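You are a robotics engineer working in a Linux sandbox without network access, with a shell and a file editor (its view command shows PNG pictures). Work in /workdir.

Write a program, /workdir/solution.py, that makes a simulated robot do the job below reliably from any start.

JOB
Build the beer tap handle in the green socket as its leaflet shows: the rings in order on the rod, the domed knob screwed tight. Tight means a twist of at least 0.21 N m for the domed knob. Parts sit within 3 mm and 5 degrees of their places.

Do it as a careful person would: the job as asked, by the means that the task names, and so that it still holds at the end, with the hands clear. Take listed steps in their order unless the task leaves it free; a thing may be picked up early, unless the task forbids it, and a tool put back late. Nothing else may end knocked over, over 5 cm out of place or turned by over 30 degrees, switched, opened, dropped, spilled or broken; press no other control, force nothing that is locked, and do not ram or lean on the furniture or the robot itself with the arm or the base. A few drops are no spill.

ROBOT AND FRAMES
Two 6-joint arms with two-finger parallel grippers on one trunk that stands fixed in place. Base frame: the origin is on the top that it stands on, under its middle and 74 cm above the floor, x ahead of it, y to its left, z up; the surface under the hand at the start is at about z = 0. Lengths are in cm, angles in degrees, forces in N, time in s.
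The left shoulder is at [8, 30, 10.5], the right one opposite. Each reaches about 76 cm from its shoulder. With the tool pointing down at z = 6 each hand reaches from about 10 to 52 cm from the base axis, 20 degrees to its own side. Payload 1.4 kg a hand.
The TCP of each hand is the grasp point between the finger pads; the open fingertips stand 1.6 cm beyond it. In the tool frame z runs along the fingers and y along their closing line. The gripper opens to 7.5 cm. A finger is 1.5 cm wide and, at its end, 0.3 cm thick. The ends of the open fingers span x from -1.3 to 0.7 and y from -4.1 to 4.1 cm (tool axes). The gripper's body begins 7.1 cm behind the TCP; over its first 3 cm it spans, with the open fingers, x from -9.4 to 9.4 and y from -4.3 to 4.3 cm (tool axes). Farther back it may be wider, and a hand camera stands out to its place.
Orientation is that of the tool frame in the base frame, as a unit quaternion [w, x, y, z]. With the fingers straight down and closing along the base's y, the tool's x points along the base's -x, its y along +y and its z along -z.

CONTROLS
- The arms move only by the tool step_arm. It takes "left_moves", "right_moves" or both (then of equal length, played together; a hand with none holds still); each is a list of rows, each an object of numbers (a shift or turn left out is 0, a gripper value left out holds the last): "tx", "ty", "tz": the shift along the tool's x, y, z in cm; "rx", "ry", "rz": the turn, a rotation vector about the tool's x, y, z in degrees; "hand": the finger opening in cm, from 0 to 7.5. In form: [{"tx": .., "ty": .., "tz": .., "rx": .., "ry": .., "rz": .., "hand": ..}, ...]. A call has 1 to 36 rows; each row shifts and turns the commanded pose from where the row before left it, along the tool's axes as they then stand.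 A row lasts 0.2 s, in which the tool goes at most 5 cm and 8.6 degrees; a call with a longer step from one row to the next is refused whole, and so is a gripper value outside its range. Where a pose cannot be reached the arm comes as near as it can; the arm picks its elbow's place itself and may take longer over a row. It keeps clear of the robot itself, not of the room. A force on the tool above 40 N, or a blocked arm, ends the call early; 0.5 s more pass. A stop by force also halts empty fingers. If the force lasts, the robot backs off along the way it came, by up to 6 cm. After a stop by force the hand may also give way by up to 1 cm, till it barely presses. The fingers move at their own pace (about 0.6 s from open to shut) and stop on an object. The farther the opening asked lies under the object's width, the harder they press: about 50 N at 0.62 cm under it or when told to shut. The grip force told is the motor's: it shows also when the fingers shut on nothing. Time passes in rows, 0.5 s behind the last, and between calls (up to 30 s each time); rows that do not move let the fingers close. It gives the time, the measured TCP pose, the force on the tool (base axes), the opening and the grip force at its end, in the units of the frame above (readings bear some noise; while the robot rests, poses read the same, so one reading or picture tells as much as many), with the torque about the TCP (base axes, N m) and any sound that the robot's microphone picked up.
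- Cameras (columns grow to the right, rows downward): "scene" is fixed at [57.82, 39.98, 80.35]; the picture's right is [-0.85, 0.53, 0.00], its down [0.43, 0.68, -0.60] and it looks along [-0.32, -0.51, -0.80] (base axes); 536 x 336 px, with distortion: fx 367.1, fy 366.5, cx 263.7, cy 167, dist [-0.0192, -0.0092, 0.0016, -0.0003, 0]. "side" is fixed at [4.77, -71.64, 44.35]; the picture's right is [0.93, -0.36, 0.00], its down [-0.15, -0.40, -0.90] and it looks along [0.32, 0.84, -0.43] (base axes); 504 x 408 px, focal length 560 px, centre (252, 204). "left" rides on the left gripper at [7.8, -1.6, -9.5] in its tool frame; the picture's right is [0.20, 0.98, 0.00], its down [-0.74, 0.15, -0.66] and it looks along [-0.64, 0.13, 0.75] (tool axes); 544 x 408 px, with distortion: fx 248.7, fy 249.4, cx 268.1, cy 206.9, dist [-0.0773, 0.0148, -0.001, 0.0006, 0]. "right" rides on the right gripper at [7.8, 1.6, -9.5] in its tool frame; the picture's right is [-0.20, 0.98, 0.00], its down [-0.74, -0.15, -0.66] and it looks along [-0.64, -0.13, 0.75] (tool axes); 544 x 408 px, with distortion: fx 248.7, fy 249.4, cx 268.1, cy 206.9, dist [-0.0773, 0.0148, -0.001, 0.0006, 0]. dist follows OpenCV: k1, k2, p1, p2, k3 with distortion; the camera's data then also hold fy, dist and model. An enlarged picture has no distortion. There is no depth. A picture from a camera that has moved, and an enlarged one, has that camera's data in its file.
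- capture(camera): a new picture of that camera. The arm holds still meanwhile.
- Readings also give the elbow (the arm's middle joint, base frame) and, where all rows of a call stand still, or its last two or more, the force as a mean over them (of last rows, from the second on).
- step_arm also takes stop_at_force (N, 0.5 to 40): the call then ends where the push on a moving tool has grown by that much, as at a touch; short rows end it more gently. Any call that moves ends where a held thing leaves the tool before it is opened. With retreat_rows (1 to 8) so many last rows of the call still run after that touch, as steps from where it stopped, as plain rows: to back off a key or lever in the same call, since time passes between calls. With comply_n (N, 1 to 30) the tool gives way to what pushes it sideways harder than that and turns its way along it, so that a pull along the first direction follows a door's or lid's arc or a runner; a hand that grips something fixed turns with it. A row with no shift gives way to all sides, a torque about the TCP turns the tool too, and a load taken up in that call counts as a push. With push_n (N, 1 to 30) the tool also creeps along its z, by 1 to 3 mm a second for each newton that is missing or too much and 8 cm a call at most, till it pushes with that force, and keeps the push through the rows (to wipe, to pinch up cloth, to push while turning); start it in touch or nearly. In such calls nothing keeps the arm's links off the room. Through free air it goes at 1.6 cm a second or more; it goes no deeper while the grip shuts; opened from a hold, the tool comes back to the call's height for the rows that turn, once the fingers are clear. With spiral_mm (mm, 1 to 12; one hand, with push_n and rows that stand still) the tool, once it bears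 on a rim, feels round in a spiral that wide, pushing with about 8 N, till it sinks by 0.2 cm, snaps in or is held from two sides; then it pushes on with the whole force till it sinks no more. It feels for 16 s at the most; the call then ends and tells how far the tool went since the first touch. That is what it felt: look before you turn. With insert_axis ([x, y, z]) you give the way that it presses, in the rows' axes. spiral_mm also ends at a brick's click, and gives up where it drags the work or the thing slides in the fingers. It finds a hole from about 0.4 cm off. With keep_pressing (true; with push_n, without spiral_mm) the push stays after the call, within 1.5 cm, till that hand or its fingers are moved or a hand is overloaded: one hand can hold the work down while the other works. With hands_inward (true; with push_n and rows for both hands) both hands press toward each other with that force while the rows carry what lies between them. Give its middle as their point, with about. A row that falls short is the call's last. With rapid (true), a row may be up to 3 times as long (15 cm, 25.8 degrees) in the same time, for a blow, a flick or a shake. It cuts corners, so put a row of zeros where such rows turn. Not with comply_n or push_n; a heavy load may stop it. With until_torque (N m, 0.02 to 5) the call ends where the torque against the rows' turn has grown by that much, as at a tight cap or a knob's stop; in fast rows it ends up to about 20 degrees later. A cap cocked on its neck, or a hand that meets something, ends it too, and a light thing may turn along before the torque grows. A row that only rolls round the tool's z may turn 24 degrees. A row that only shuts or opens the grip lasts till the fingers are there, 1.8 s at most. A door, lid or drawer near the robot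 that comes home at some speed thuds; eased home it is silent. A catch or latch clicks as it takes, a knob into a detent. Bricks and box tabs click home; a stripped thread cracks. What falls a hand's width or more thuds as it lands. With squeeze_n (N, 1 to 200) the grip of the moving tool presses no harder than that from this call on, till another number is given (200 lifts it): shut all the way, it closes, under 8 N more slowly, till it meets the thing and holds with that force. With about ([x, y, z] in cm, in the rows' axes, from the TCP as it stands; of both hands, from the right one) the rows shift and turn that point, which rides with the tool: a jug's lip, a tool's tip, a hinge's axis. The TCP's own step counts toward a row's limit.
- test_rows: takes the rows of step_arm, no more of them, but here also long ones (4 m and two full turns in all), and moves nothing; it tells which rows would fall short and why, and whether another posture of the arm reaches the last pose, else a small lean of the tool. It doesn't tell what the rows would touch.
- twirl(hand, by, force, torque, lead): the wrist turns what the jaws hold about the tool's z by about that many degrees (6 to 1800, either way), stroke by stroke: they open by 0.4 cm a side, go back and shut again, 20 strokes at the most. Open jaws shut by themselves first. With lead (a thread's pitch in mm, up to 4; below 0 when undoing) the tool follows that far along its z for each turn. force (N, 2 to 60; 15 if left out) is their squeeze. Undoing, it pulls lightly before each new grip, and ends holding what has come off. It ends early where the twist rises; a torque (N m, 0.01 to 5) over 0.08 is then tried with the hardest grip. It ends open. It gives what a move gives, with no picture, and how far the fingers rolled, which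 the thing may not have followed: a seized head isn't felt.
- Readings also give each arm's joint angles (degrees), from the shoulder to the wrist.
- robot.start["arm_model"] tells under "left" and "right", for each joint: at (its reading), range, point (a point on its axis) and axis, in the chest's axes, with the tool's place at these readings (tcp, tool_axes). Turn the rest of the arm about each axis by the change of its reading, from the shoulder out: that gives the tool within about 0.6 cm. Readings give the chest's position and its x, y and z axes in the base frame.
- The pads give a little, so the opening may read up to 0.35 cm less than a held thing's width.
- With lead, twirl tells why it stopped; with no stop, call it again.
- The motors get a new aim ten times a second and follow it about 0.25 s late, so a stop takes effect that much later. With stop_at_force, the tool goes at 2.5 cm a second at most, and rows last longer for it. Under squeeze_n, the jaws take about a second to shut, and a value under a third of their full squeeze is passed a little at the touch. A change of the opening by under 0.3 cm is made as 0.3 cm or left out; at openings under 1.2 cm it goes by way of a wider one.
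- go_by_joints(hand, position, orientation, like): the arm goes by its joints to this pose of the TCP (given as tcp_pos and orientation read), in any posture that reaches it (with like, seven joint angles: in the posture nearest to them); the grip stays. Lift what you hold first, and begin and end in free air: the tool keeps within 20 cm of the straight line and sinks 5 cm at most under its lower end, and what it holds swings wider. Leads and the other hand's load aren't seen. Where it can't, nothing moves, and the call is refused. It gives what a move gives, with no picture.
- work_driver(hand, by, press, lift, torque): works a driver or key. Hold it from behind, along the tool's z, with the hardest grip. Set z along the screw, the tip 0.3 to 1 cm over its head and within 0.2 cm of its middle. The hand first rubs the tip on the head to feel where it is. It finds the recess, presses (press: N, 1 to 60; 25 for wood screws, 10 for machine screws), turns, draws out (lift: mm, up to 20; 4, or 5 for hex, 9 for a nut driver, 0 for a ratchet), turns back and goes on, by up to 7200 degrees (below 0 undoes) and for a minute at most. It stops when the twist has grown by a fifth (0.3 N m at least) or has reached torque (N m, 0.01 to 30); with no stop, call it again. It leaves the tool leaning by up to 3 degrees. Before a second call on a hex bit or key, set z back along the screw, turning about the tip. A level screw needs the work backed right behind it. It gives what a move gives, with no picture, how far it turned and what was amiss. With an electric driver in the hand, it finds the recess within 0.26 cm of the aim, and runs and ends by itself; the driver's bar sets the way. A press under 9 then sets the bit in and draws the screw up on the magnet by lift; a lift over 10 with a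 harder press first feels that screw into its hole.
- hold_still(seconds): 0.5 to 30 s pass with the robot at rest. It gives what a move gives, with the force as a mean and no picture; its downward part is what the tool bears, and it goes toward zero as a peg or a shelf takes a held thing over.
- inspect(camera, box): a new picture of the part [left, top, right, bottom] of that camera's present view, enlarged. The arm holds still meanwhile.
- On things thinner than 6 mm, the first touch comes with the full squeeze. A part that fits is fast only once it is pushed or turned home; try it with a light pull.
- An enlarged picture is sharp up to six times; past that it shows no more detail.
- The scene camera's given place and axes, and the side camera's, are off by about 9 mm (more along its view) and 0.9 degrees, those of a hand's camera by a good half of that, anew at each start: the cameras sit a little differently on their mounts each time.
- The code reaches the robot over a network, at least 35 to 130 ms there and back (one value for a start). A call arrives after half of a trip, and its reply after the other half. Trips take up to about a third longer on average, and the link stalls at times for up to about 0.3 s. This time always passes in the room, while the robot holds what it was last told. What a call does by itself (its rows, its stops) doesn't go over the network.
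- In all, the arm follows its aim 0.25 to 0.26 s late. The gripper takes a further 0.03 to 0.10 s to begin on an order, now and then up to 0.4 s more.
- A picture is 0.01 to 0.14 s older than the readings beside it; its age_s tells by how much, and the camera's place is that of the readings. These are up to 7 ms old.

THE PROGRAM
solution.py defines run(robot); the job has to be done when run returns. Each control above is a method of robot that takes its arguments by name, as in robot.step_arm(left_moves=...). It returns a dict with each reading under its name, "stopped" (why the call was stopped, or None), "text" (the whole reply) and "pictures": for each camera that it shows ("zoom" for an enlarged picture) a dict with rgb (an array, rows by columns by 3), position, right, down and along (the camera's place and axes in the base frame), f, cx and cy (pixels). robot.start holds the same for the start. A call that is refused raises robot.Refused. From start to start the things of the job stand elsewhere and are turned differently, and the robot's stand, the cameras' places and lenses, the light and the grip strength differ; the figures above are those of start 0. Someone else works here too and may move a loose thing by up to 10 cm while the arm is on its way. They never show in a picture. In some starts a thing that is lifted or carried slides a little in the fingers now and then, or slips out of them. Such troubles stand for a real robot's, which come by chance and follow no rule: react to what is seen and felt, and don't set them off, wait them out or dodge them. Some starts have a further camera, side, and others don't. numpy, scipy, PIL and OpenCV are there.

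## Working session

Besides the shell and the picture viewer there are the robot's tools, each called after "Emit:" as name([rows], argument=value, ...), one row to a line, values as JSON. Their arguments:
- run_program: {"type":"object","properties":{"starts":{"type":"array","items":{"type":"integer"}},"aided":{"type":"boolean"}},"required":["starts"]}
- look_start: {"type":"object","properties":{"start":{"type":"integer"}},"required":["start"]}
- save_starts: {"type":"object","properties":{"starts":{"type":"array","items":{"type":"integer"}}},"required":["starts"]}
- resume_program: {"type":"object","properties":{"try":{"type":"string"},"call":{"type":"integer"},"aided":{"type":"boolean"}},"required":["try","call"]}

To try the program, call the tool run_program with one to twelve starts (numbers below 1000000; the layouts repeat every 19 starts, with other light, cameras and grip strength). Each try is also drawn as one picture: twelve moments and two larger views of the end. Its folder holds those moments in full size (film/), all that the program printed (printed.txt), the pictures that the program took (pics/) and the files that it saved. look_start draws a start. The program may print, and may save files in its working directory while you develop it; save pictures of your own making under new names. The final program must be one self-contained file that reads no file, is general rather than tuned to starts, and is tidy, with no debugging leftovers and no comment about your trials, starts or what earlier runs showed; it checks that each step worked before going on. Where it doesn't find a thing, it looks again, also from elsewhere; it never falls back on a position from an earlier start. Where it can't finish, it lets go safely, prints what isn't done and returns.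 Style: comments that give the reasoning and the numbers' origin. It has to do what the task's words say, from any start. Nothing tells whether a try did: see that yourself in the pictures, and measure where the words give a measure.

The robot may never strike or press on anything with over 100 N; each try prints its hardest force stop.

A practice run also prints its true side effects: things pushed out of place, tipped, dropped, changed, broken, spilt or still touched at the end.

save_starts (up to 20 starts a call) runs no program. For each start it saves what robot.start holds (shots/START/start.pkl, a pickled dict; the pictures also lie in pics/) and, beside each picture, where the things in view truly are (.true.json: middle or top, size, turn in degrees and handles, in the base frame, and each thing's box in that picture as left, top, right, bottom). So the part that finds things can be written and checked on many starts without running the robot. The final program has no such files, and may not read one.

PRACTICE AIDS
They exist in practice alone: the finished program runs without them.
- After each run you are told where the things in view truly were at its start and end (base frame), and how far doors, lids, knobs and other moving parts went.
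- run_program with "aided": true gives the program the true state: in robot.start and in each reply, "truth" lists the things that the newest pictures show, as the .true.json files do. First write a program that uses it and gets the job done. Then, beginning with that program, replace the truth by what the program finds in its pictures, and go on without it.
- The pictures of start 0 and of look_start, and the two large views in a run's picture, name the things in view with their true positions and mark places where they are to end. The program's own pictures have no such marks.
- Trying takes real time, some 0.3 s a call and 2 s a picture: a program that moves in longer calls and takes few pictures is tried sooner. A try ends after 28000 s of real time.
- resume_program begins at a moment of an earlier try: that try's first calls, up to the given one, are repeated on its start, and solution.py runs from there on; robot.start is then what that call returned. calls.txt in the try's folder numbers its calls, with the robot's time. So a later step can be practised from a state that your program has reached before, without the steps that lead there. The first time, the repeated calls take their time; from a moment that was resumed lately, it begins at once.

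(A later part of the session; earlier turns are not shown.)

```bash
cd /workdir && cat src/e_room.py src/f_find.py
```

```text
# ---------------------------------------------------------------- the room

def shade(colour):
    """Brightness, warmth and greenness of a difference of log colours."""
    red, green, blue = np.moveaxis(colour, -1, 0)
    return np.stack([(red + green + blue) / 3, red - blue, green - (red + blue) / 2], -1)


class TopView:
    """A picture redrawn as a map of a level plane, each place's colour taken against its surroundings."""
    CELL = 0.25
    XS, YS = np.arange(2, 66, CELL), np.arange(-56, 56, CELL)

    def __init__(self, view, z, surroundings):
        self.points = grid(self.XS, self.YS, [z]).reshape(len(self.XS), len(self.YS), 3)
        pixels = view.pixels(self.points)
        self.range = np.linalg.norm(self.points - view.pose.p, axis=2)
        self.shown = view.shows(pixels)
        colour = view.sample(pixels)
        nearest = ndimage.distance_transform_edt(~self.shown[::2, ::2], return_distances=False, return_indices=True)
        coarse = np.uint8(90 * (colour[::2, ::2][tuple(nearest)] - 2.9))
        table = cv2.resize(cv2.medianBlur(coarse, 2 * surroundings + 1), self.shown.shape[::-1]) / 90 + 2.9
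        self.shade = shade(colour - table)

    def blobs(self, mask, least, most):
        """The points of each patch of mask whose area lies between least and most."""
        labels, count = ndimage.label(ndimage.binary_opening(mask & self.shown))
        areas = np.bincount(labels.ravel()) * self.CELL ** 2
        return [self.points[labels == i] for i in range(1, count + 1) if least < areas[i] < most]

    def spots(self, apart):
        """Places that stand out from the table while the circle at this distance round them does not; best first."""
        contrast = np.float32(np.linalg.norm(self.shade * [1, 1.4, 1.6], axis=2) * self.shown)

        def mean(low, high):
            radius = np.hypot(*np.ogrid[-24:25, -24:25]) * self.CELL
            ring = np.float32((radius >= low) & (radius < high))
            part = cv2.filter2D(np.float32(self.shown), -1, ring / ring.sum())
            return cv2.filter2D(contrast, -1, ring / ring.sum()) / np.maximum(part, 0.01), part

        (inner, inner_shown), (outer, outer_shown) = mean(0, apart - 2.3), mean(apart - 0.5, apart + 0.5)
        score = (inner - 1.5 * outer) * (inner_shown > 0.9) * (outer_shown > 0.4) * (self.range < 50)
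        peaks = (score == ndimage.maximum_filter(score, 15)) & (score > 0.1)
        return self.points[peaks][np.argsort(-score[peaks])]


def new_bars(views, earlier, centre):
    """Middles and directions of bars of the rod's length that the views show and the earlier ones did not, best first."""
    def seen(pictures, points):
        return map(np.array, zip(*[view.bars(points) for view in pictures]))

    def agreement(pictures, points, directions, spare):
        normals, clear, shown = seen(pictures, points)
        votes = np.sort(clear * np.exp(-((normals * directions).sum(-1) / 0.15) ** 2), 0)
        return votes[:-spare].sum(0) / (shown.sum(0) + 1.5)

    def support(points, directions):     # any two pictures agree on some line, so the two best votes do not count
        return agreement(views, points, directions, 2) - agreement(earlier, points, directions, 1) - 5 * (points[..., 2] < -0.5)

    cells = centre + grid(*[np.arange(-18, 18, 0.5)] * 2, np.arange(0.7, 14, 0.5)).reshape(72, -1, 3)
    normals, clear, _ = seen(views, cells)
    directions = np.linalg.eigh(np.einsum("v...,v...i,v...j->...ij", clear, normals, normals))[1][..., 0]   # in all planes
    best = np.argsort(-support(cells, directions).ravel())[:6000]
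    directions = directions.reshape(-1, 1, 3)[best]
    lines = cells.reshape(-1, 1, 3)[best] + np.arange(-16, 16.1, 0.5)[:, None] * directions
    scores = ndimage.uniform_filter1d(support(lines, directions), int(ROD_LENGTH / 0.5), 1, mode="constant")
    middles, scores = lines[np.arange(len(best)), scores.argmax(1)], scores.max(1)
    scores[middles[:, 2] - ROD_LENGTH / 2 * np.abs(directions[:, 0, 2]) > 4.5] = 0      # one end has to rest on something
    while scores.max() > 0.06:
        middle, direction = middles[scores.argmax()], directions[scores.argmax(), 0]
        scores[np.linalg.norm(np.cross(middles - middle, direction), axis=1) < 1.5] = 0
        yield middle, direction


class Room:
    """What the arms have to keep clear of: upright posts for known things, a map of heights for all others."""
    XS, YS, ZS = np.arange(0.0, 72), np.arange(-64.0, 64), np.arange(0.5, 45)      # the map's cells, of 1 cm
    FLOOR = grid(XS, YS, [0]).reshape(len(XS), len(YS), 3)

    def __init__(self, arms):
        self.posts = {}                  # name: x, y, radius, height
        self.place_robot(arms)
        self.map = None
        self.least_height = 17.5         # till the rod, the kit's tallest thing, is found, the hands keep above it

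    def place_robot(self, arms):
        """The arms' bases, and the column 6 cm behind their middle, where the calibration puts them."""
        bases = {arm.name + " base": arm.frames(arm.q)[3][0, 0, :2] for arm in arms}
        self.posts.update({name: (*base, 6, 14) for name, base in bases.items()})
        self.posts["column"] = (*np.mean(list(bases.values()), 0) - [6, 0], 6, 60)

    def distance(self, points, skip=()):
        """From the nearest thing. Unless skipped, the table counts as high enough to cover a part that was moved."""
        x, y, z = np.moveaxis(points, -1, 0)
        least = np.full(z.shape, 20.0) if "table" in skip else z - self.least_height
        if self.map is not None:
            cells = [x - self.XS[0], y - self.YS[0], z - self.ZS[0]]
            least = np.minimum(least, ndimage.map_coordinates(self.map, cells, order=1, mode="nearest"))
        for name, (px, py, radius, height) in self.posts.items():
            if name not in skip:
                aside, above = np.hypot(x - px, y - py) - radius, z - height
                outside = np.hypot(np.maximum(aside, 0), np.maximum(above, 0))
                least = np.minimum(least, outside + np.minimum(np.maximum(aside, above), 0))
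        return least

    def chart(self, views_by_arm, centre):
        """Maps what stands round the work at centre."""
        heights = self.coloured_things(views_by_arm, centre)
        for x, y, radius, _ in self.posts.values():                   # these are known better than the map would tell
            heights[np.linalg.norm(self.FLOOR - [x, y, 0], axis=2) < radius + 2.5] = 0
        heights = np.maximum(heights, self.leaflets(sum(views_by_arm, []), centre))
        far = np.linalg.norm(self.FLOOR - centre, axis=2) > 45        # too poorly seen to go low
        heights[far] = np.maximum(heights[far], 14)
        self.map = ndimage.distance_transform_edt(self.ZS > heights[..., None]) - 0.6

    def coloured_things(self, views_by_arm, centre):
        """Heights of the columns of cells that look unlike the table's grey from wherever they are seen."""
        cells = self.FLOOR.reshape(-1, 1, 3) + np.outer(self.ZS[:16], UP)
        table = centre + grid(np.arange(-16, 9, 2), np.arange(-20, 21, 2), [0])
        seen, unlike = np.zeros((2, *cells.shape[:2]))
        for views in filter(None, views_by_arm):                      # each camera has its own colour cast
            grey = np.median(np.vstack([v.sample(v.pixels(table))[v.shows(v.pixels(table))] for v in views]), 0)
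            for view in views:
                pixels = view.pixels(cells)
                seen += view.shows(pixels)
                unlike += view.shows(pixels) & (np.std(view.sample(pixels) - grey, axis=2) > 0.1)
        heights = np.cumprod((unlike >= 2) & (unlike >= 0.8 * seen), 1).sum(1).reshape(self.FLOOR.shape[:2])
        return np.where(heights >= 5, heights, 0)

    def leaflets(self, views, centre):
        """Heights of the leaflets, which lean back by 30 degrees and are 27 cm tall.

        Strip by strip, a leaflet stands at the distance at which all pictures agree on its print.
        """
        feet, slope = centre[0] + np.arange(2, 24, 0.5), np.tan(np.radians(60))
        points = grid(feet, self.YS, np.arange(2, 24, 0.5)).reshape(len(feet) * len(self.YS), -1, 3)
        points[..., 0] += points[..., 2] / slope
        total, squares, count = np.zeros((3, *points.shape[:2]))
        for view in views:
            grey, pixels = view.log.mean(2), view.pixels(points)
            detail = np.clip((cv2.GaussianBlur(grey, (0, 0), 1.2) - cv2.GaussianBlur(grey, (0, 0), 5)) / 0.08, -1, 1)
            value = view.sample(pixels, detail) * view.shows(pixels, 8)
            total, squares, count = total + value, squares + value ** 2, count + view.shows(pixels, 8)
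        shared, own = (ndimage.uniform_filter1d(a.sum(1).reshape(len(feet), -1), 3, 1)
                       for a in ((total ** 2 - squares) / np.maximum(count - 1, 1), squares * (count > 1)))
        agreement = shared / (own + 3)
        foot = ndimage.median_filter(np.where(agreement.max(0) > 0.55, feet[agreement.argmax(0)], feet[-1] + 4), 5)
        return np.clip((self.XS[:, None] + 0.5 - foot) * slope, 0, 27)


# ---------------------------------------------------------------- finding things

CELLS = grid(np.arange(7, 56, 2.0), np.arange(-48, 42, 2.0), [1.0])      # the table within the arms' reach


class Finder:
    """Knows where things are, and moves the hand cameras about to find out."""

    def __init__(self, robot):
        self.robot = robot
        self.right, self.left = self.arms = [Arm(robot, "right"), Arm(robot, "left")]
        self.room = Room(self.arms)
        self.random = np.random.default_rng(0)
        self.socket = self.holder = None                   # their poses on the table
        self.rod = None                                    # its pose, while it is known to stand or lie free
        self.loose = list(PARTS)                           # the parts that are not yet on the rod
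        self.things = {}                                   # kind: pose, for those whose place is known
        self.last_seen = {}                                # kind: where to begin looking for it
        self.pictures = {arm: [] for arm in self.arms}     # whole pictures, for the map

    # -- getting about

    def reach(self, arm, pose, skip=()):
        """Goes to the pose if there is a free way, and tells whether there was."""
        q, slack = arm.solve(pose.p, pose.R)
        return slack[0] >= 0 and arm.travel(q[0], self.room, skip)

    def go(self, arm, pose, skip=()):
        if not self.reach(arm, pose, skip):
            raise Trouble(f"the {arm.name} arm finds no free way")

    def park(self, arm):
        rest = Pose(arm.chain.points[0] * [1, 1, 0] + [19, 7 * arm.side, 22], aim(15 * arm.side, 25))
        if np.linalg.norm(arm.tool().p - rest.p) > 5:
            self.go(arm, rest)

    def use(self, arm):
        """Only one arm is ever out over the work."""
        self.park(self.left if arm is self.right else self.right)

    def viewpoints(self, arm, points, heights, count=600):
        """Free postures with the TCP at these heights from which the points are in sight, nearest ones only."""
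        target, mount = points.mean(0), arm.true_mount()
        R = aim(arm.bearing(target) + self.random.uniform(-75, 75, count), self.random.uniform(6, 32, count))
        arm.lens.pose = mount
        rays = np.einsum("nij,nj->ni", R, arm.lens.rays(self.random.uniform([110, 30], [430, 170], (count, 2))))
        offset = R @ mount.p
        distance = (self.random.uniform(*heights, count) + offset[:, 2] - target[2]) / np.maximum(-rays[:, 2], 0.05)
        p = target - rays * distance[:, None] - offset
        arm.lens.hidden = arm.hand_mask(arm.lens)
        good = arm.lens.shows(arm.lens.pixels((points - p[:, None]) @ R), 8).all(1) & (distance > 8) & (distance < 60)
        if not good.any():
            return []
        q, slack = arm.solve(p[good], R[good])
        free = (slack > 6) & (arm.clearance(q, self.room) > 2.2)
        return list(q[free & (distance[good] < distance[good][free].min(initial=99) + 14)])

    def tour(self, arm, points, heights, count, visited=()):
        """Stops at count viewpoints on the points, as unlike each other and those visited as can be."""
        choices, stops = self.viewpoints(arm, points, heights), []
        for _ in range(min(count, len(choices))):
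            gaps = [min([np.linalg.norm(q - other) for other in [*visited, *stops]], default=-np.linalg.norm(q - arm.q))
                    for q in choices]
            stops.append(choices.pop(int(np.argmax(gaps))))
        self.use(arm)
        while stops:
            if arm.travel(stops.pop(int(np.argmin([np.linalg.norm(q - arm.q) for q in stops]))), self.room):
                yield

    def look_round(self, arm):
        view = arm.look()
        self.pictures[arm].append(view)
        return view

    def chart(self):
        for arm, views in self.pictures.items():
            for view in views:                             # the calibration may have improved since
                view.pose = arm.camera(view.q)
        self.room.place_robot(self.arms)
        self.room.chart(list(self.pictures.values()), self.socket.p)

    # -- the socket, which is screwed down and serves as the fixed mark

    def sight_socket(self, arm, guess, reach):
        """Enlarges the socket and gives its pose as this arm sees it, or None, and the picture."""
        view = arm.look(guess(rectangle(4 + reach / 2, 1)))
        along = unit(guess.p - view.pose.p)
        poses = [Pose(guess.p + k * reach * along, spin(a * reach) @ guess.R)
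                 for k in (-0.5, 0, 0.5) for a in (-1.2, 0, 1.2)]
        pose, _ = match(view, socket_outline, poses, reach)
        pose, share = fit([(view, socket_outline)], pose, [1, 1, 1, 0.1, 0.1, 0.1], spans=(12, 10, 8, 6, 4, 3, 2, 2))
        self.trace("socket", "", view, socket_outline, pose, share)
        return (pose if share > 0.65 else None), view

    def find_socket(self):
        """Looks across the table for a green patch of the plate's size, and checks its outline in an enlargement."""
        for arm, yaw in itertools.product(self.arms, (45, 15, 60, 30)):
            self.use(arm)
            place = arm.chain.points[0] * [1, 1, 0] + [19, -yaw / 8 * arm.side, 22]
            q, slack = arm.solve(place, aim(-yaw * arm.side, 25))
            if slack[0] < 2 or not arm.travel(q[0], self.room):
                continue
            top = TopView(self.look_round(arm), PLATE_TOP, 20)
            boxes = [cv2.minAreaRect(np.float32(blob[:, :2])) for level in (0.04, 0.07, 0.12)   # sheen pales the green
                     for blob in top.blobs(top.shade[..., 2] > level, 25, 130)]
            boxes.sort(key=lambda box: np.abs(np.sort(box[1]) - 2 * PLATE_HALF).sum())
            for (x, y), (a, b), angle in boxes[:4]:
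                pose, _ = self.sight_socket(arm, Pose(np.array([x, y, 0]), spin(wrap(angle + 90 * (a > b), 180))), 2.5)
                if pose is not None and pose.lean() < 12:
                    self.socket = Pose(pose.p * [1, 1, 0], spin(pose.yaw()))
                    self.room.posts.update(plate=(*pose.p[:2], 5.4, 1.1), boss=(*pose.p[:2], 2.0, SOCKET_TOP))
                    return
        raise Trouble("the green socket was not found")

    def calibrate(self, arm, heights, count):
        """Sights the socket from count more postures, and fits the arm's errors to all sightings."""
        wanted = len(arm.sightings) + count
        for _ in range(3):
            visited = [sighting[0] for sighting in arm.sightings]
            for _ in self.tour(arm, self.socket(grid([-4, 4], [-5, 5], [0, 2])), heights, wanted - len(visited), visited):
                if arm.tcp_in_camera is None:
                    arm.sight_fingers()
                pose, view = self.sight_socket(arm, self.socket, 5.0 if len(arm.sightings) < 2 else 2.0)
                if pose is not None:
                    arm.sightings.append((view.q, self.socket @ pose.inverse() @ view.pose, self.socket(1.5 * UP)))
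                    arm.calibrate()
                if self.room.map is None:
                    self.look_round(arm)
            if len(arm.sightings) >= wanted:
                break

    # -- the loose parts

    def note(self, kind, pose):
        for other in [k for k, old in self.things.items() if np.linalg.norm(old.p - pose.p) < 2.5]:
            self.forget(other)
        self.things[kind], self.last_seen[kind] = pose, pose.p
        self.room.posts[kind.name] = (*pose.p[:2], kind.radius, kind.height)

    def forget(self, kind):
        self.things.pop(kind, None)
        self.room.posts.pop(kind.name, None)

    def recognise(self, view, kind, point, reach):
        """The pose of this part if it stands within reach of the point, and how well it fits (1 at best)."""
        pose = Pose(point - kind.height / 2 * UP, EYE)
        for slide in (reach, 0.6):
            pose, _ = match(view, kind.outline, [view.set_down(pose, kind.height / 2)], slide)
        pose, share = fit([(view, kind.outline)], view.set_down(pose, kind.height / 2), [0.5, 0.5, 0.25, 0.003, 0.003, 0.001])
        eye = pose.inverse()(view.pose.p)
        near = np.arctan2(eye[1], eye[0])
        top = arc(kind.height * UP * (1 if kind.bore else 0.8), 0.95, 24)
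        table = arc(0 * UP, kind.radius + 1.2, 24, near - 2, near + 2)
        top, table = (np.median(view.sample(view.pixels(pose(rows[:, :3]))), 0) for rows in (top, table))
        odd = np.sum(np.square((shade(top - table) - kind.colour) / [0.3, 0.3, 0.07]))    # light and sheen vary so much
        self.trace("recognise", kind.name, view, kind.outline, pose, share, odd)
        return pose, share - 0.04 * odd - 0.3 * max(abs(pose.p[2]) - 0.5, 0)

    def examine(self, arm, point):
        """Enlarges a spot on the table and notes what stands there."""
        view = arm.look(point + grid([-4.5, 4.5], [-4.5, 4.5], [-1, 2]))
        if self.holder is None:
            guesses = [Pose(point - 1.2 * UP, spin(yaw)) for yaw in range(0, 90, 6)]
            pose = view.set_down(match(view, holder_outline, guesses, 3.0)[0], 1.2)
            pose, share = fit([(view, holder_outline)], pose, [0.5, 0.5, 0.3, 0.003, 0.003, 0.1], spans=(12, 10, 8, 6, 4, 3, 2, 2))
            self.trace("holder", "", view, holder_outline, pose, share)
            if share > 0.58:
                self.holder = pose
                self.room.posts.update(holder=(*pose.p[:2], 3.2, HOLDER_TOP), rod=(*pose.p[:2], 4.5, 17))
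                return
        fits = [(*self.recognise(view, kind, point, 2.8), kind) for kind in self.loose]
        pose, score, kind = max(fits, key=lambda entry: entry[1])
        if score > 0.58 and np.linalg.norm(pose.p - self.socket.p) > 4:       # the socket's boss looks like a dark ring
            self.note(kind, pose)

    def scan(self, arm):
        """Examines the spots that show from where the arm stands and that no known thing explains."""
        view = self.look_round(arm)
        top = TopView(view, 1.2, 10)
        spots = [*top.spots(3.7)[:12], *(top.spots(5.2)[:5] if self.holder is None else [])]
        examined = []
        for point in spots:
            new = all(np.linalg.norm(point - other) > 2 for other in examined)
            if new and self.room.distance(point[None], ["table", "rod", "plate"])[0] > 0.3:
                examined.append(point)
                self.examine(arm, point)
        return view

    def lookout(self, arm, wanted, count=400):
        """The posture that shows most of the wanted weight of the table's cells, and how much that is."""
        base = arm.chain.points[0] * [1, 1, 0]
        bearing, reach = self.random.uniform(-75, 35, count) * arm.side, self.random.uniform(14, 36, count)
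        height = np.minimum(self.random.uniform(12, 36, count), self.random.uniform(21, 23, count))
        p = base + reach[:, None] * spin(bearing)[:, :, 0] + np.outer(height, UP)
        R = aim(bearing + self.random.uniform(-100, 100, count), self.random.uniform(0, 30, count))
        q, slack = arm.solve(p, R)
        good = (slack > 4) & (arm.clearance(q, self.room) > 2)
        arm.lens.pose = arm.true_mount()
        arm.lens.hidden = arm.hand_mask(arm.lens)
        gain = in_plain_view(arm.lens, (CELLS - p[:, None]) @ R) @ wanted * good
        return gain.max(), q[gain.argmax()], arm

    def search(self, found, centre, spread):
        """Scans from ever new places, first round centre and then farther out, till found() holds. Tells if it does."""
        wanted = np.exp(-np.linalg.norm(CELLS - centre, axis=1) / spread) * (self.room.distance(CELLS, ["table"]) > 0)
        for _ in range(20):
            if found():
                return True
            right, left = (self.lookout(arm, wanted) for arm in self.arms)
            gain, posture, arm = left if left[0] > 2 * right[0] and self.left.ready() else right
            self.use(arm)
            if gain > 0 and arm.travel(posture, self.room):
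                wanted[in_plain_view(self.scan(arm), CELLS)] *= 0.15
        return found()

    def place_of(self, kind):
        if not self.search(lambda: kind in self.things, self.last_seen.get(kind, self.socket.p), 12):
            raise Trouble(f"the {kind.name} was not found")
        return self.things[kind]

    # -- the rod

    def note_rod(self, rod):
        middle, highest = rod(ROD_LENGTH / 2 * UP), max(rod.p[2], rod(ROD_LENGTH * UP)[2])
        self.rod, self.last_seen[ROD] = rod, rod.p * [1, 1, 0]
        self.room.posts["rod"] = (*middle[:2], 1 + np.hypot(*(middle - rod.p)[:2]), highest + 0.3)

    def study_rod(self, outline, guesses, reach, rounds):
        """Looks at the rod from two sides, and from more if that does not settle it. Tells if it was near a guess."""
        arm, views, middle = self.right, [], ROD_LENGTH / 2 * UP
        ends = np.vstack([guess([0 * UP, ROD_LENGTH * UP]) for guess in guesses])
        outline, guesses = about(outline, middle), [guess @ Pose(middle, EYE) for guess in guesses]
        for _ in range(rounds):
            views += [arm.look(ends) for _ in self.tour(arm, ends[:2], (21.5, 23), 2, [view.q for view in views])]
            fits = []
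            for start in views if len(views) > 1 else ():
                pose, _ = match(start, outline, guesses, reach)
                pose, _ = fit([(view, outline) for view in views], pose, [0.3, 0.3, 0.2, 0.03, 0.03, 0.001])
                # Each camera pose is off by up to some millimetres, so every picture is judged with a shift of its own.
                shares = [locate(view, outline, [pose], 0.6, [0.3, 0.3, 0.2, 0.01, 0.01, 0.001])[1] for view in views]
                fits.append((np.mean(shares), pose))
            share, pose = max(fits, key=lambda entry: entry[0], default=(0, None))
            if pose: self.trace("rod", "", views[-1], outline, pose, share)
            if share > 0.55:
                self.note_rod(pose @ Pose(-middle, EYE))
                return True
        return False

    def rod_in_holder(self, rounds):
        """Whether the rod is found in its holder, whose hole lets it lean by up to 15 degrees."""
        seat = Pose(self.holder(HOLDER_FLOOR * UP), EYE)
        leans = sorted(grid(*[np.arange(-15, 15.1, 1.5)] * 2, [0]), key=np.linalg.norm)
        guesses = [seat.turned(rot(np.radians(lean)), seat(0.8 * UP)) for lean in leans if np.linalg.norm(lean) < 16]
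        return self.study_rod(rod_outline, guesses, 0.1, rounds)

    def find_dropped_rod(self):
        """The rod may be back in its holder, or stand, lean or lie anywhere round the place where it was lost."""
        arm, centre = self.right, self.last_seen[ROD]
        self.room.posts["rod"] = (*centre[:2], 10, 17)
        if self.rod_in_holder(1):
            return
        views = [arm.look() for offset in grid([5, -9], [-7, 7], [1])
                 for _ in self.tour(arm, centre + offset + rectangle(4, 0), (21.5, 23), 3)]
        for middle, direction in itertools.islice(new_bars(views, self.pictures[arm][:14], centre), 5) if views else ():
            guesses = [Pose(middle + (shift - ROD_LENGTH / 2) * axis, lean_to(axis)) for axis in (direction, -direction)
                       for shift in sorted(np.arange(-3, 3.1, 0.5), key=abs)]
            if self.study_rod(fallen_outline, guesses, 0.7, 2):
                return
        raise Trouble("the rod was not found again")

    def trace(self, *args):
        pass


def in_plain_view(view, points):
    """Whether a part at each of these points would show whole and large enough to be noticed."""
    return view.shows(view.pixels(points), 22) & (np.linalg.norm(points - view.pose.p, axis=-1) < 44)
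```

```bash
cd /workdir && sed -n 1,330p src/g_job.py
```

```text
# ---------------------------------------------------------------- the job

# The wrist reaches the top of the rod only with the fingers leaning outward, so all is gripped at this tilt.
TILT = 25
GRASP_HEIGHT = 1.9       # of the TCP over a part's foot: the fingertips, 1.6 cm beyond, stay just above that
ROD_GRASP = 10.6         # over the rod's foot: as low as it can be with the rod's tip clear of the palm
HOVER = 4.0              # lifts fingertips and load over the tallest part
PITCH, KNOB_START = 0.125, 17.0          # the rod's M8 thread, and the height of the knob's foot where it begins
TIGHT, TORQUE_AIM = 0.21, 0.34           # N m; the aim leaves room for the reading's error, about 0.08


def hold(axis_point, yaw, tilt=TILT, behind=None):
    """The tool's pose for holding an upright thing. The pads' middle lies 1 cm beyond the TCP."""
    behind = np.sin(np.radians(tilt)) if behind is None else behind
    return Pose(axis_point - behind * spin(yaw)[:, 0], aim(yaw, tilt))


def opening(kind):
    return 2 * kind.radius + 1.6


class Job(Finder):
    def __init__(self, robot):
        super().__init__(robot)
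        self.undone = [ROD, *PARTS]
        self.stack_top = ROD_SEAT + FERRULE_TOP
        self.held = None                 # (arm, kind, its pose in the tool's axes) while something is carried
        self.threaded = None             # the part that was last felt to go onto the rod
        self.hanging = None              # the height of a part that is on the rod but not home
        self.idle_torques = []           # readings while the knob turns freely: the joints' friction
        self.twist = 0.0                 # the most that the knob has been tightened with

    def build(self):
        self.prepare()
        self.persist(ROD, self.set_rod, self.rod_stands)
        for ring in RINGS:
            self.persist(ring, self.thread, self.sits)
        self.persist(KNOB, self.screw_on, self.sits)

    def persist(self, kind, step, worked, tries=6):
        """Does a step till the pictures show that it has worked."""
        for _ in range(tries):
            try:
                step(kind)
            except Trouble as trouble:
                print(f"Trouble with the {kind.name}: {trouble}.")
                self.recover()
            try:
                if not self.held and worked(kind):
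                    return self.undone.remove(kind)
            except Trouble as trouble:
                print(f"Trouble in looking at the {kind.name}: {trouble}.")
        raise Trouble(f"the {kind.name} did not get to its place in {tries} tries")

    def prepare(self):
        """Finds everything, and learns the arms' errors while the socket is still bare."""
        for arm in self.arms:            # a hand may start astride the rod, so it goes straight up
            arm.glide(Pose(arm.tool().p + 8.8 * UP, aim(0, 22)))
        self.find_socket()
        self.calibrate(self.right, (21.5, 23), 5)
        self.calibrate(self.left, (21.5, 23), 5)
        if not self.right.ready():
            raise Trouble("the right hand's camera could not be calibrated")
        self.chart()
        if not (self.search(lambda: self.holder is not None, self.socket.p, 15) and self.rod_in_holder(4)):
            raise Trouble("the rod was not found in its holder")
        self.room.least_height = 2.4     # with the 1.5 cm that every way keeps, this clears any part
        self.search(lambda: len(self.things) == len(PARTS), self.socket.p, 25)
        self.chart()
        self.calibrate(self.right, (6, 14), 5)

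    # -- moves that all steps use

    def best_heading(self, arm, poses, width, skip, headings=None):
        """The heading at which the tool takes all of poses(heading) most freely, and its merit (negative: none does)."""
        bearing = arm.bearing(poses(0)[0].p)
        headings = bearing + np.arange(-135, 136, 5) if headings is None else np.array(headings)
        tried = [pose for h in headings for pose in poses(h)]
        q, slack = arm.solve(np.array([t.p for t in tried]), np.array([t.R for t in tried]))
        slack = slack.reshape(len(headings), -1).min(1)
        room = arm.clearance(q, self.room, width, skip).reshape(len(headings), -1).min(1)
        merit = np.minimum(room, 2.5) + np.minimum(slack, 20) / 20 + 1 - np.abs(wrap(headings - bearing, 360)) / 180
        merit[(room < 0.3) | (slack < 3)] = -1
        return headings[merit.argmax()], merit.max()

    def sink(self, arm, top, start, depth, step, give=0.5):
        """Lowers the tool under the pose top, from start to depth, till it lags by give. Returns how far it is down.

        The arm yields about 5 N/cm, so the lag tells of a touch long before the force reading does.
        """
        for asked in np.linspace(start, depth, int((depth - start) / step) + 2)[1:]:
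            arm.glide(top.shifted(-asked * UP), 0.6, free=False)
            sunk = top.p[2] - arm.tool().p[2]
            if asked - sunk > give:
                break
        return sunk

    def work_in(self, arm, top, depth, step):
        """Sinks a part into its fit, with a tremor wherever it catches. Returns how far it is down."""
        sunk = 0.0
        for _ in range(5):
            sunk = self.sink(arm, top, min(sunk, depth), depth, step)
            if sunk > depth - 0.2:
                break
            caught = sunk
            arm.shake()
            sunk = top.p[2] - arm.tool().p[2]
            if sunk < caught + 0.25:
                break
        return sunk

    def let_go(self, arm, width):
        """Opens where the hand stands, and leaves: level if the rod may be between the fingers, else upward."""
        now = arm.tool()
        arm.glide(now, free=False)
        arm.grip(width)
        arm.load = arm.load[:0]
        if self.held and self.held[0] is arm:
            self.held = None
        if arm.clearance([arm.q], self.room, 0, [name for name in self.room.posts if name != "rod"] + ["table"]) < 1:
            ahead = spin(heading(now.R))[:, 0]
            arm.glide(now.shifted(0.7 * UP - np.copysign(5.5, ahead @ now.R[:, 2]) * ahead))
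        elif now.p[2] < GRASP_HEIGHT + HOVER:
            arm.glide(now.shifted((GRASP_HEIGHT + HOVER - now.p[2]) * UP))

    def recover(self, for_good=False):
        """After trouble: what is still in the fingers is set down, and the hand gets clear.

        The rod would not stand on the table, so it stays in the hand for the next try, or goes back into its holder.
        """
        for arm in self.arms:
            try:
                if self.held and self.held[0] is arm:
                    _, kind, grip = self.held
                    arm.call([{}, {}])
                    foot = (arm.tool() @ grip).p
                    threaded = kind is not ROD and np.hypot(*(foot - self.socket.p)[:2]) < 1 and foot[2] < TIP_HEIGHT - 0.2
                    if arm.width < kind.radius:
                        self.last_seen[kind] = foot * [1, 1, 0]
                    elif not threaded:
                        arm.glide(arm.tool().shifted(max(HOVER - foot[2], 0.5) * UP), 0.7)
                        if kind is not ROD:
                            self.put_down(arm, kind, grip)
                        elif for_good:
                            self.insert_rod(self.holder, HOLDER_TOP, HOLDER_FLOOR)
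                        else:
                            continue
                self.let_go(arm, 6.5)
            except Trouble as trouble:
                print(f"While getting clear: {trouble}.")

    # -- the rod

    def sight_rod(self, rod, outline=rod_outline):
        """The pose of the rod from close by, and the share of its outline that fits."""
        view = self.right.look(rod(np.vstack([rectangle(2, 2), rectangle(1, ROD_LENGTH)])))
        poses = [Pose(rod.p, rod.R @ rot(np.radians(lean))) for lean in grid(*[[0, -1.2, 1.2]] * 2, [0])]
        pose, share = locate(view, outline, poses, 0.7, [0.2, 0.2, 0.2, 0.02, 0.02, 0.001])
        self.trace("rod near", "", view, outline, pose, share)
        return pose, share

    def grip_rod(self, rod):
        arm = self.right
        grip, self.last_seen[ROD] = arm.tool().inverse() @ rod, rod.p * [1, 1, 0]
        arm.grip(0)
        if not 0.5 < arm.width < 1.4:
            raise Trouble("the rod is not in the fingers")
        self.held = arm, ROD, grip

    def fallen_grasps(self, rod):
        """Free grasps from above on the fallen rod. The best leaves the hand highest over the table once the rod stands."""
        arm, grasps = self.right, []
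        for along, turn, tilt in grid([ROD_GRASP - 1, ROD_GRASP - 2.4], [0, 180], np.arange(-30, 36, 5)):
            R = aim(np.degrees(np.arctan2(*rod.R[1::-1, 2])) + turn, tilt)
            grasp = Pose(rod(along * UP) - 0.7 * R[:, 2], R)       # as deep as the fingertips reach past it on the table
            q, slack = arm.solve(grasp.p + np.outer([0.3, HOVER + 1], UP), R)
            height = (rod.inverse() @ grasp)(arm.hand_points(1))[:, 2].min()
            if slack.min() > 3 and height > 0.7 and arm.clearance(q, self.room, 3.5, ["table"]).min() > 0.3:
                if grasp(arm.hand_points(3.5)[arm.hand_points(3.5)[:, 2] < -2])[:, 2].min() > 1:
                    grasps.append((height, grasp))
        return [grasp for _, grasp in sorted(grasps, key=lambda entry: -entry[0])]

    def stand_rod_up(self):
        """Sets the fallen rod on its foot, from where it can be taken in the way that its insertion needs."""
        arm, rod, self.rod = self.right, self.rod, None
        self.room.posts.pop("rod")
        arm.grip(3.5)
        for grasp in self.fallen_grasps(rod):
            hover = grasp.shifted((HOVER + 1) * UP)
            if arm.may_pass([hover, grasp]) and self.reach(arm, hover):
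                break
        else:
            raise Trouble("no free grasp on the fallen rod")
        seen, share = self.sight_rod(rod, fallen_outline)
        sideways = (seen(ROD_GRASP * UP) - rod(ROD_GRASP * UP)) @ grasp.R[:, 1] * (share > 0.45) * grasp.R[:, 1]
        above = grasp.shifted(sideways + 0.6 * UP)
        arm.glide(above, 1.0)
        arm.settle(above, 0.1, 3)
        self.sink(arm, above, 0.3, 0.9, 0.3, 0.45)
        self.grip_rod(Pose(rod.p + sideways, np.c_[np.cross(grasp.R[:, 1], rod.R[:, 2]), grasp.R[:, 1], rod.R[:, 2]]))
        arm.glide(hover, 0.7)
        arm.load = self.held[2](np.vstack([ROD.box(0.7), np.outer(np.arange(3, 15, 3), UP)]))
        self.put_down(arm, ROD, self.held[2])

    def take_rod(self):
        """Grips the standing rod along its lean, and sets it upright."""
        arm, rod, self.rod = self.right, self.rod, None

        def poses(yaw):
            grasp, upright = hold(ROD_GRASP * UP, yaw), Pose(rod(0.8 * UP) - 0.8 * UP, EYE)
            return [rod @ hold(ROD_GRASP * UP, yaw, behind=6), rod @ grasp, upright @ grasp, (upright @ grasp).shifted(6 * UP)]

        yaw, merit = self.best_heading(arm, poses, 5, ["rod"])
        if merit < 0:
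            raise Trouble("no free grasp on the rod")
        self.use(arm)
        arm.grip(6.5)
        self.go(arm, poses(yaw)[0])
        rod, share = self.sight_rod(rod)
        if share < 0.45:
            raise Trouble("the rod is not where it was")
        _, grasp, raised, _ = poses(yaw)
        arm.glide(grasp, 1.0)
        arm.settle(grasp, 0.08, 4)
        self.grip_rod(rod)
        arm.glide(raised, 0.5, free=False)

    def held_rod(self, margin):
        """Measures the pose of the held rod, which may have slid or swung, from the part of it round its foot."""
        (arm, _, grip), pivot = self.held, ROD_GRASP * UP
        tool = arm.tool()
        expected = tool @ grip @ Pose(pivot, EYE)
        view = arm.look((tool @ grip)(grid([-margin, margin], [-margin, margin], [2 - margin, 5])))
        view.hidden[:] = 0
        shank, swings = about(shank_outline, pivot), [rot(np.radians(a) * tool.R[:, 1]) for a in (0, -4, 4, -8, 8, -12, 12)]
        # Between the pads it can slide and swing, but hardly shift sideways; so the spreads are in the hand's heading.
        pose, spread = expected.spun(heading(tool.R)), [0.6, 0.1, 0.4, 0.05, 0.12, 0.001]
        guesses = [pose.shifted(-slide * UP).turned(swing, tool.p)
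                   for swing in swings for slide in (*np.arange(0, 6, 0.7), -0.7, -1.4)]
        pose, _ = locate(view, shank, guesses, 1.0, spread, 0.8)
        pose, _ = locate(view, shank, [pose.turned(swing, pose(FERRULE_TOP * UP - pivot)) for swing in swings[:5]], 0.1, spread, 1)
        guesses = [base.spun(expected.yaw() + turn) for base in (expected, pose) for turn in range(-30, 30, 10)]
        pose, share = locate(view, about(foot_outline, pivot), guesses, 1.0, [0.1, 0.1, 0.15, 0.03, 0.03, 0.15], 1)
        self.trace("foot", "", view, about(foot_outline, pivot), pose, share)
        if share < 0.5 or arm.width < 0.5:
            raise Trouble("the rod's foot is not seen under the hand")
        rod = pose @ Pose(-pivot, EYE)
        self.held = arm, ROD, arm.tool().inverse() @ rod
        arm.load = self.held[2](rectangle(FERRULE, 0))
        return rod

    def raise_rod(self):
        """Goes straight up till the foot is seen to be well clear of holder and socket."""
        arm, clear = self.right, SOCKET_TOP + 3
        for _ in range(4):
            arm.glide(arm.tool().shifted(max(clear + 1 - (arm.tool() @ self.held[2]).p[2], 0) * UP), 0.7)
            if self.held_rod(3.5).p[2] > clear:
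                return
        raise Trouble("the rod keeps sliding down in the fingers")

    def over_hole(self, hole, rim, floor):
        """Brings the rod's foot 1.2 cm over the hole, whose dark shows it well, turned so that the hexagons agree."""
        arm, skip = self.right, ["rod", "table", "plate", "boss", "holder", *(kind.name for kind in PARTS)]

        def poses(yaw):                  # at this heading of the tool
            return [Pose(hole.p + z * UP, spin(yaw - offset)) @ grip.inverse() for z in (rim + gap, floor)]

        for gap in (4.0, 1.2, 1.2, 1.2):
            grip = self.held[2]
            offset = heading(grip.inverse().R)
            yaw, merit = self.best_heading(arm, poses, 5, skip, hole.yaw() + offset + np.arange(-180, 180, 60))
            if merit < 0:
                raise Trouble("no free way to hold the rod over the hole")
            self.go(arm, poses(yaw)[0], skip if gap < 2 else ["rod"])
            arm.settle(poses(yaw)[0], 0.1, 3)
            rod = self.held_rod(2 if gap < 2 else 3.5)
            if np.linalg.norm(rod.p - hole.p - (rim + 1.2) * UP) < 0.6 and abs(wrap(rod.yaw() - hole.yaw(), 60)) < 10:
                return rod
        raise Trouble("the rod does not stay put in the fingers")

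    def insert_rod(self, hole, rim, floor):
        arm, depth = self.right, rim + 0.3 - floor
        for attempt in range(5):
            self.raise_rod()
            yaw = self.over_hole(hole, rim, floor).yaw()
            off = self.random.normal(0, min(attempt, 2) / 2, 3)        # in case the picture misleads alike each time
            yaw += 3 * off[2] - wrap(yaw - hole.yaw(), 60)
            top = Pose(hole.p + [0.07 * off[0], 0.07 * off[1], rim + 0.3], spin(yaw)) @ self.held[2].inverse()
            arm.glide(top, 0.6)
            arm.settle(top)
            if self.work_in(arm, top, depth + 0.6, 0.3) > depth - 0.4:
                self.room.posts["rod"] = (*hole.p[:2], 0.6, TIP_HEIGHT)
                return self.let_go(arm, 6.5)
        raise Trouble("the rod's foot does not enter the hole")

    def set_rod(self, _):
        if not self.held:
            if self.rod is None:
                self.find_dropped_rod()
            if self.rod.lean() > 20:
                self.stand_rod_up()
            self.take_rod()
        self.insert_rod(self.socket, SOCKET_TOP, ROD_SEAT)

    def glances(self, points):
        """Stops wherever the hand camera has the points in sight: where it is, if it does, then at two other places."""
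        arm = self.right
        arm.lens.pose = arm.camera()
        if arm.lens.shows(arm.lens.pixels(points.mean(0, keepdims=True)), 30).all():
            yield
        yield from self.tour(arm, points, (points[:, 2].max() - 4, 23), 2, [arm.q])

    def rod_stands(self, _):
        seat = Pose(self.socket.p + ROD_SEAT * UP, EYE)
        for _ in self.glances(seat(np.vstack([rectangle(1, 2), rectangle(0.5, ROD_LENGTH)]))):
            pose, share = self.sight_rod(seat)
            if share > 0.5 and abs(pose.p[2] - ROD_SEAT) < 0.5 and pose.lean() < 4:
                self.room.posts["rod"] = (*self.socket.p[:2], 0.6, TIP_HEIGHT)
                return True
        return False

    # -- picking up and setting down

    def grasp_plan(self, arm, kind, foot, tilt):
        def poses(yaw):
            return [hold(foot + (GRASP_HEIGHT + rise) * UP, yaw, tilt) for rise in (0, HOVER)]
        return self.best_heading(arm, poses, opening(kind), [kind.name, "table"])
```

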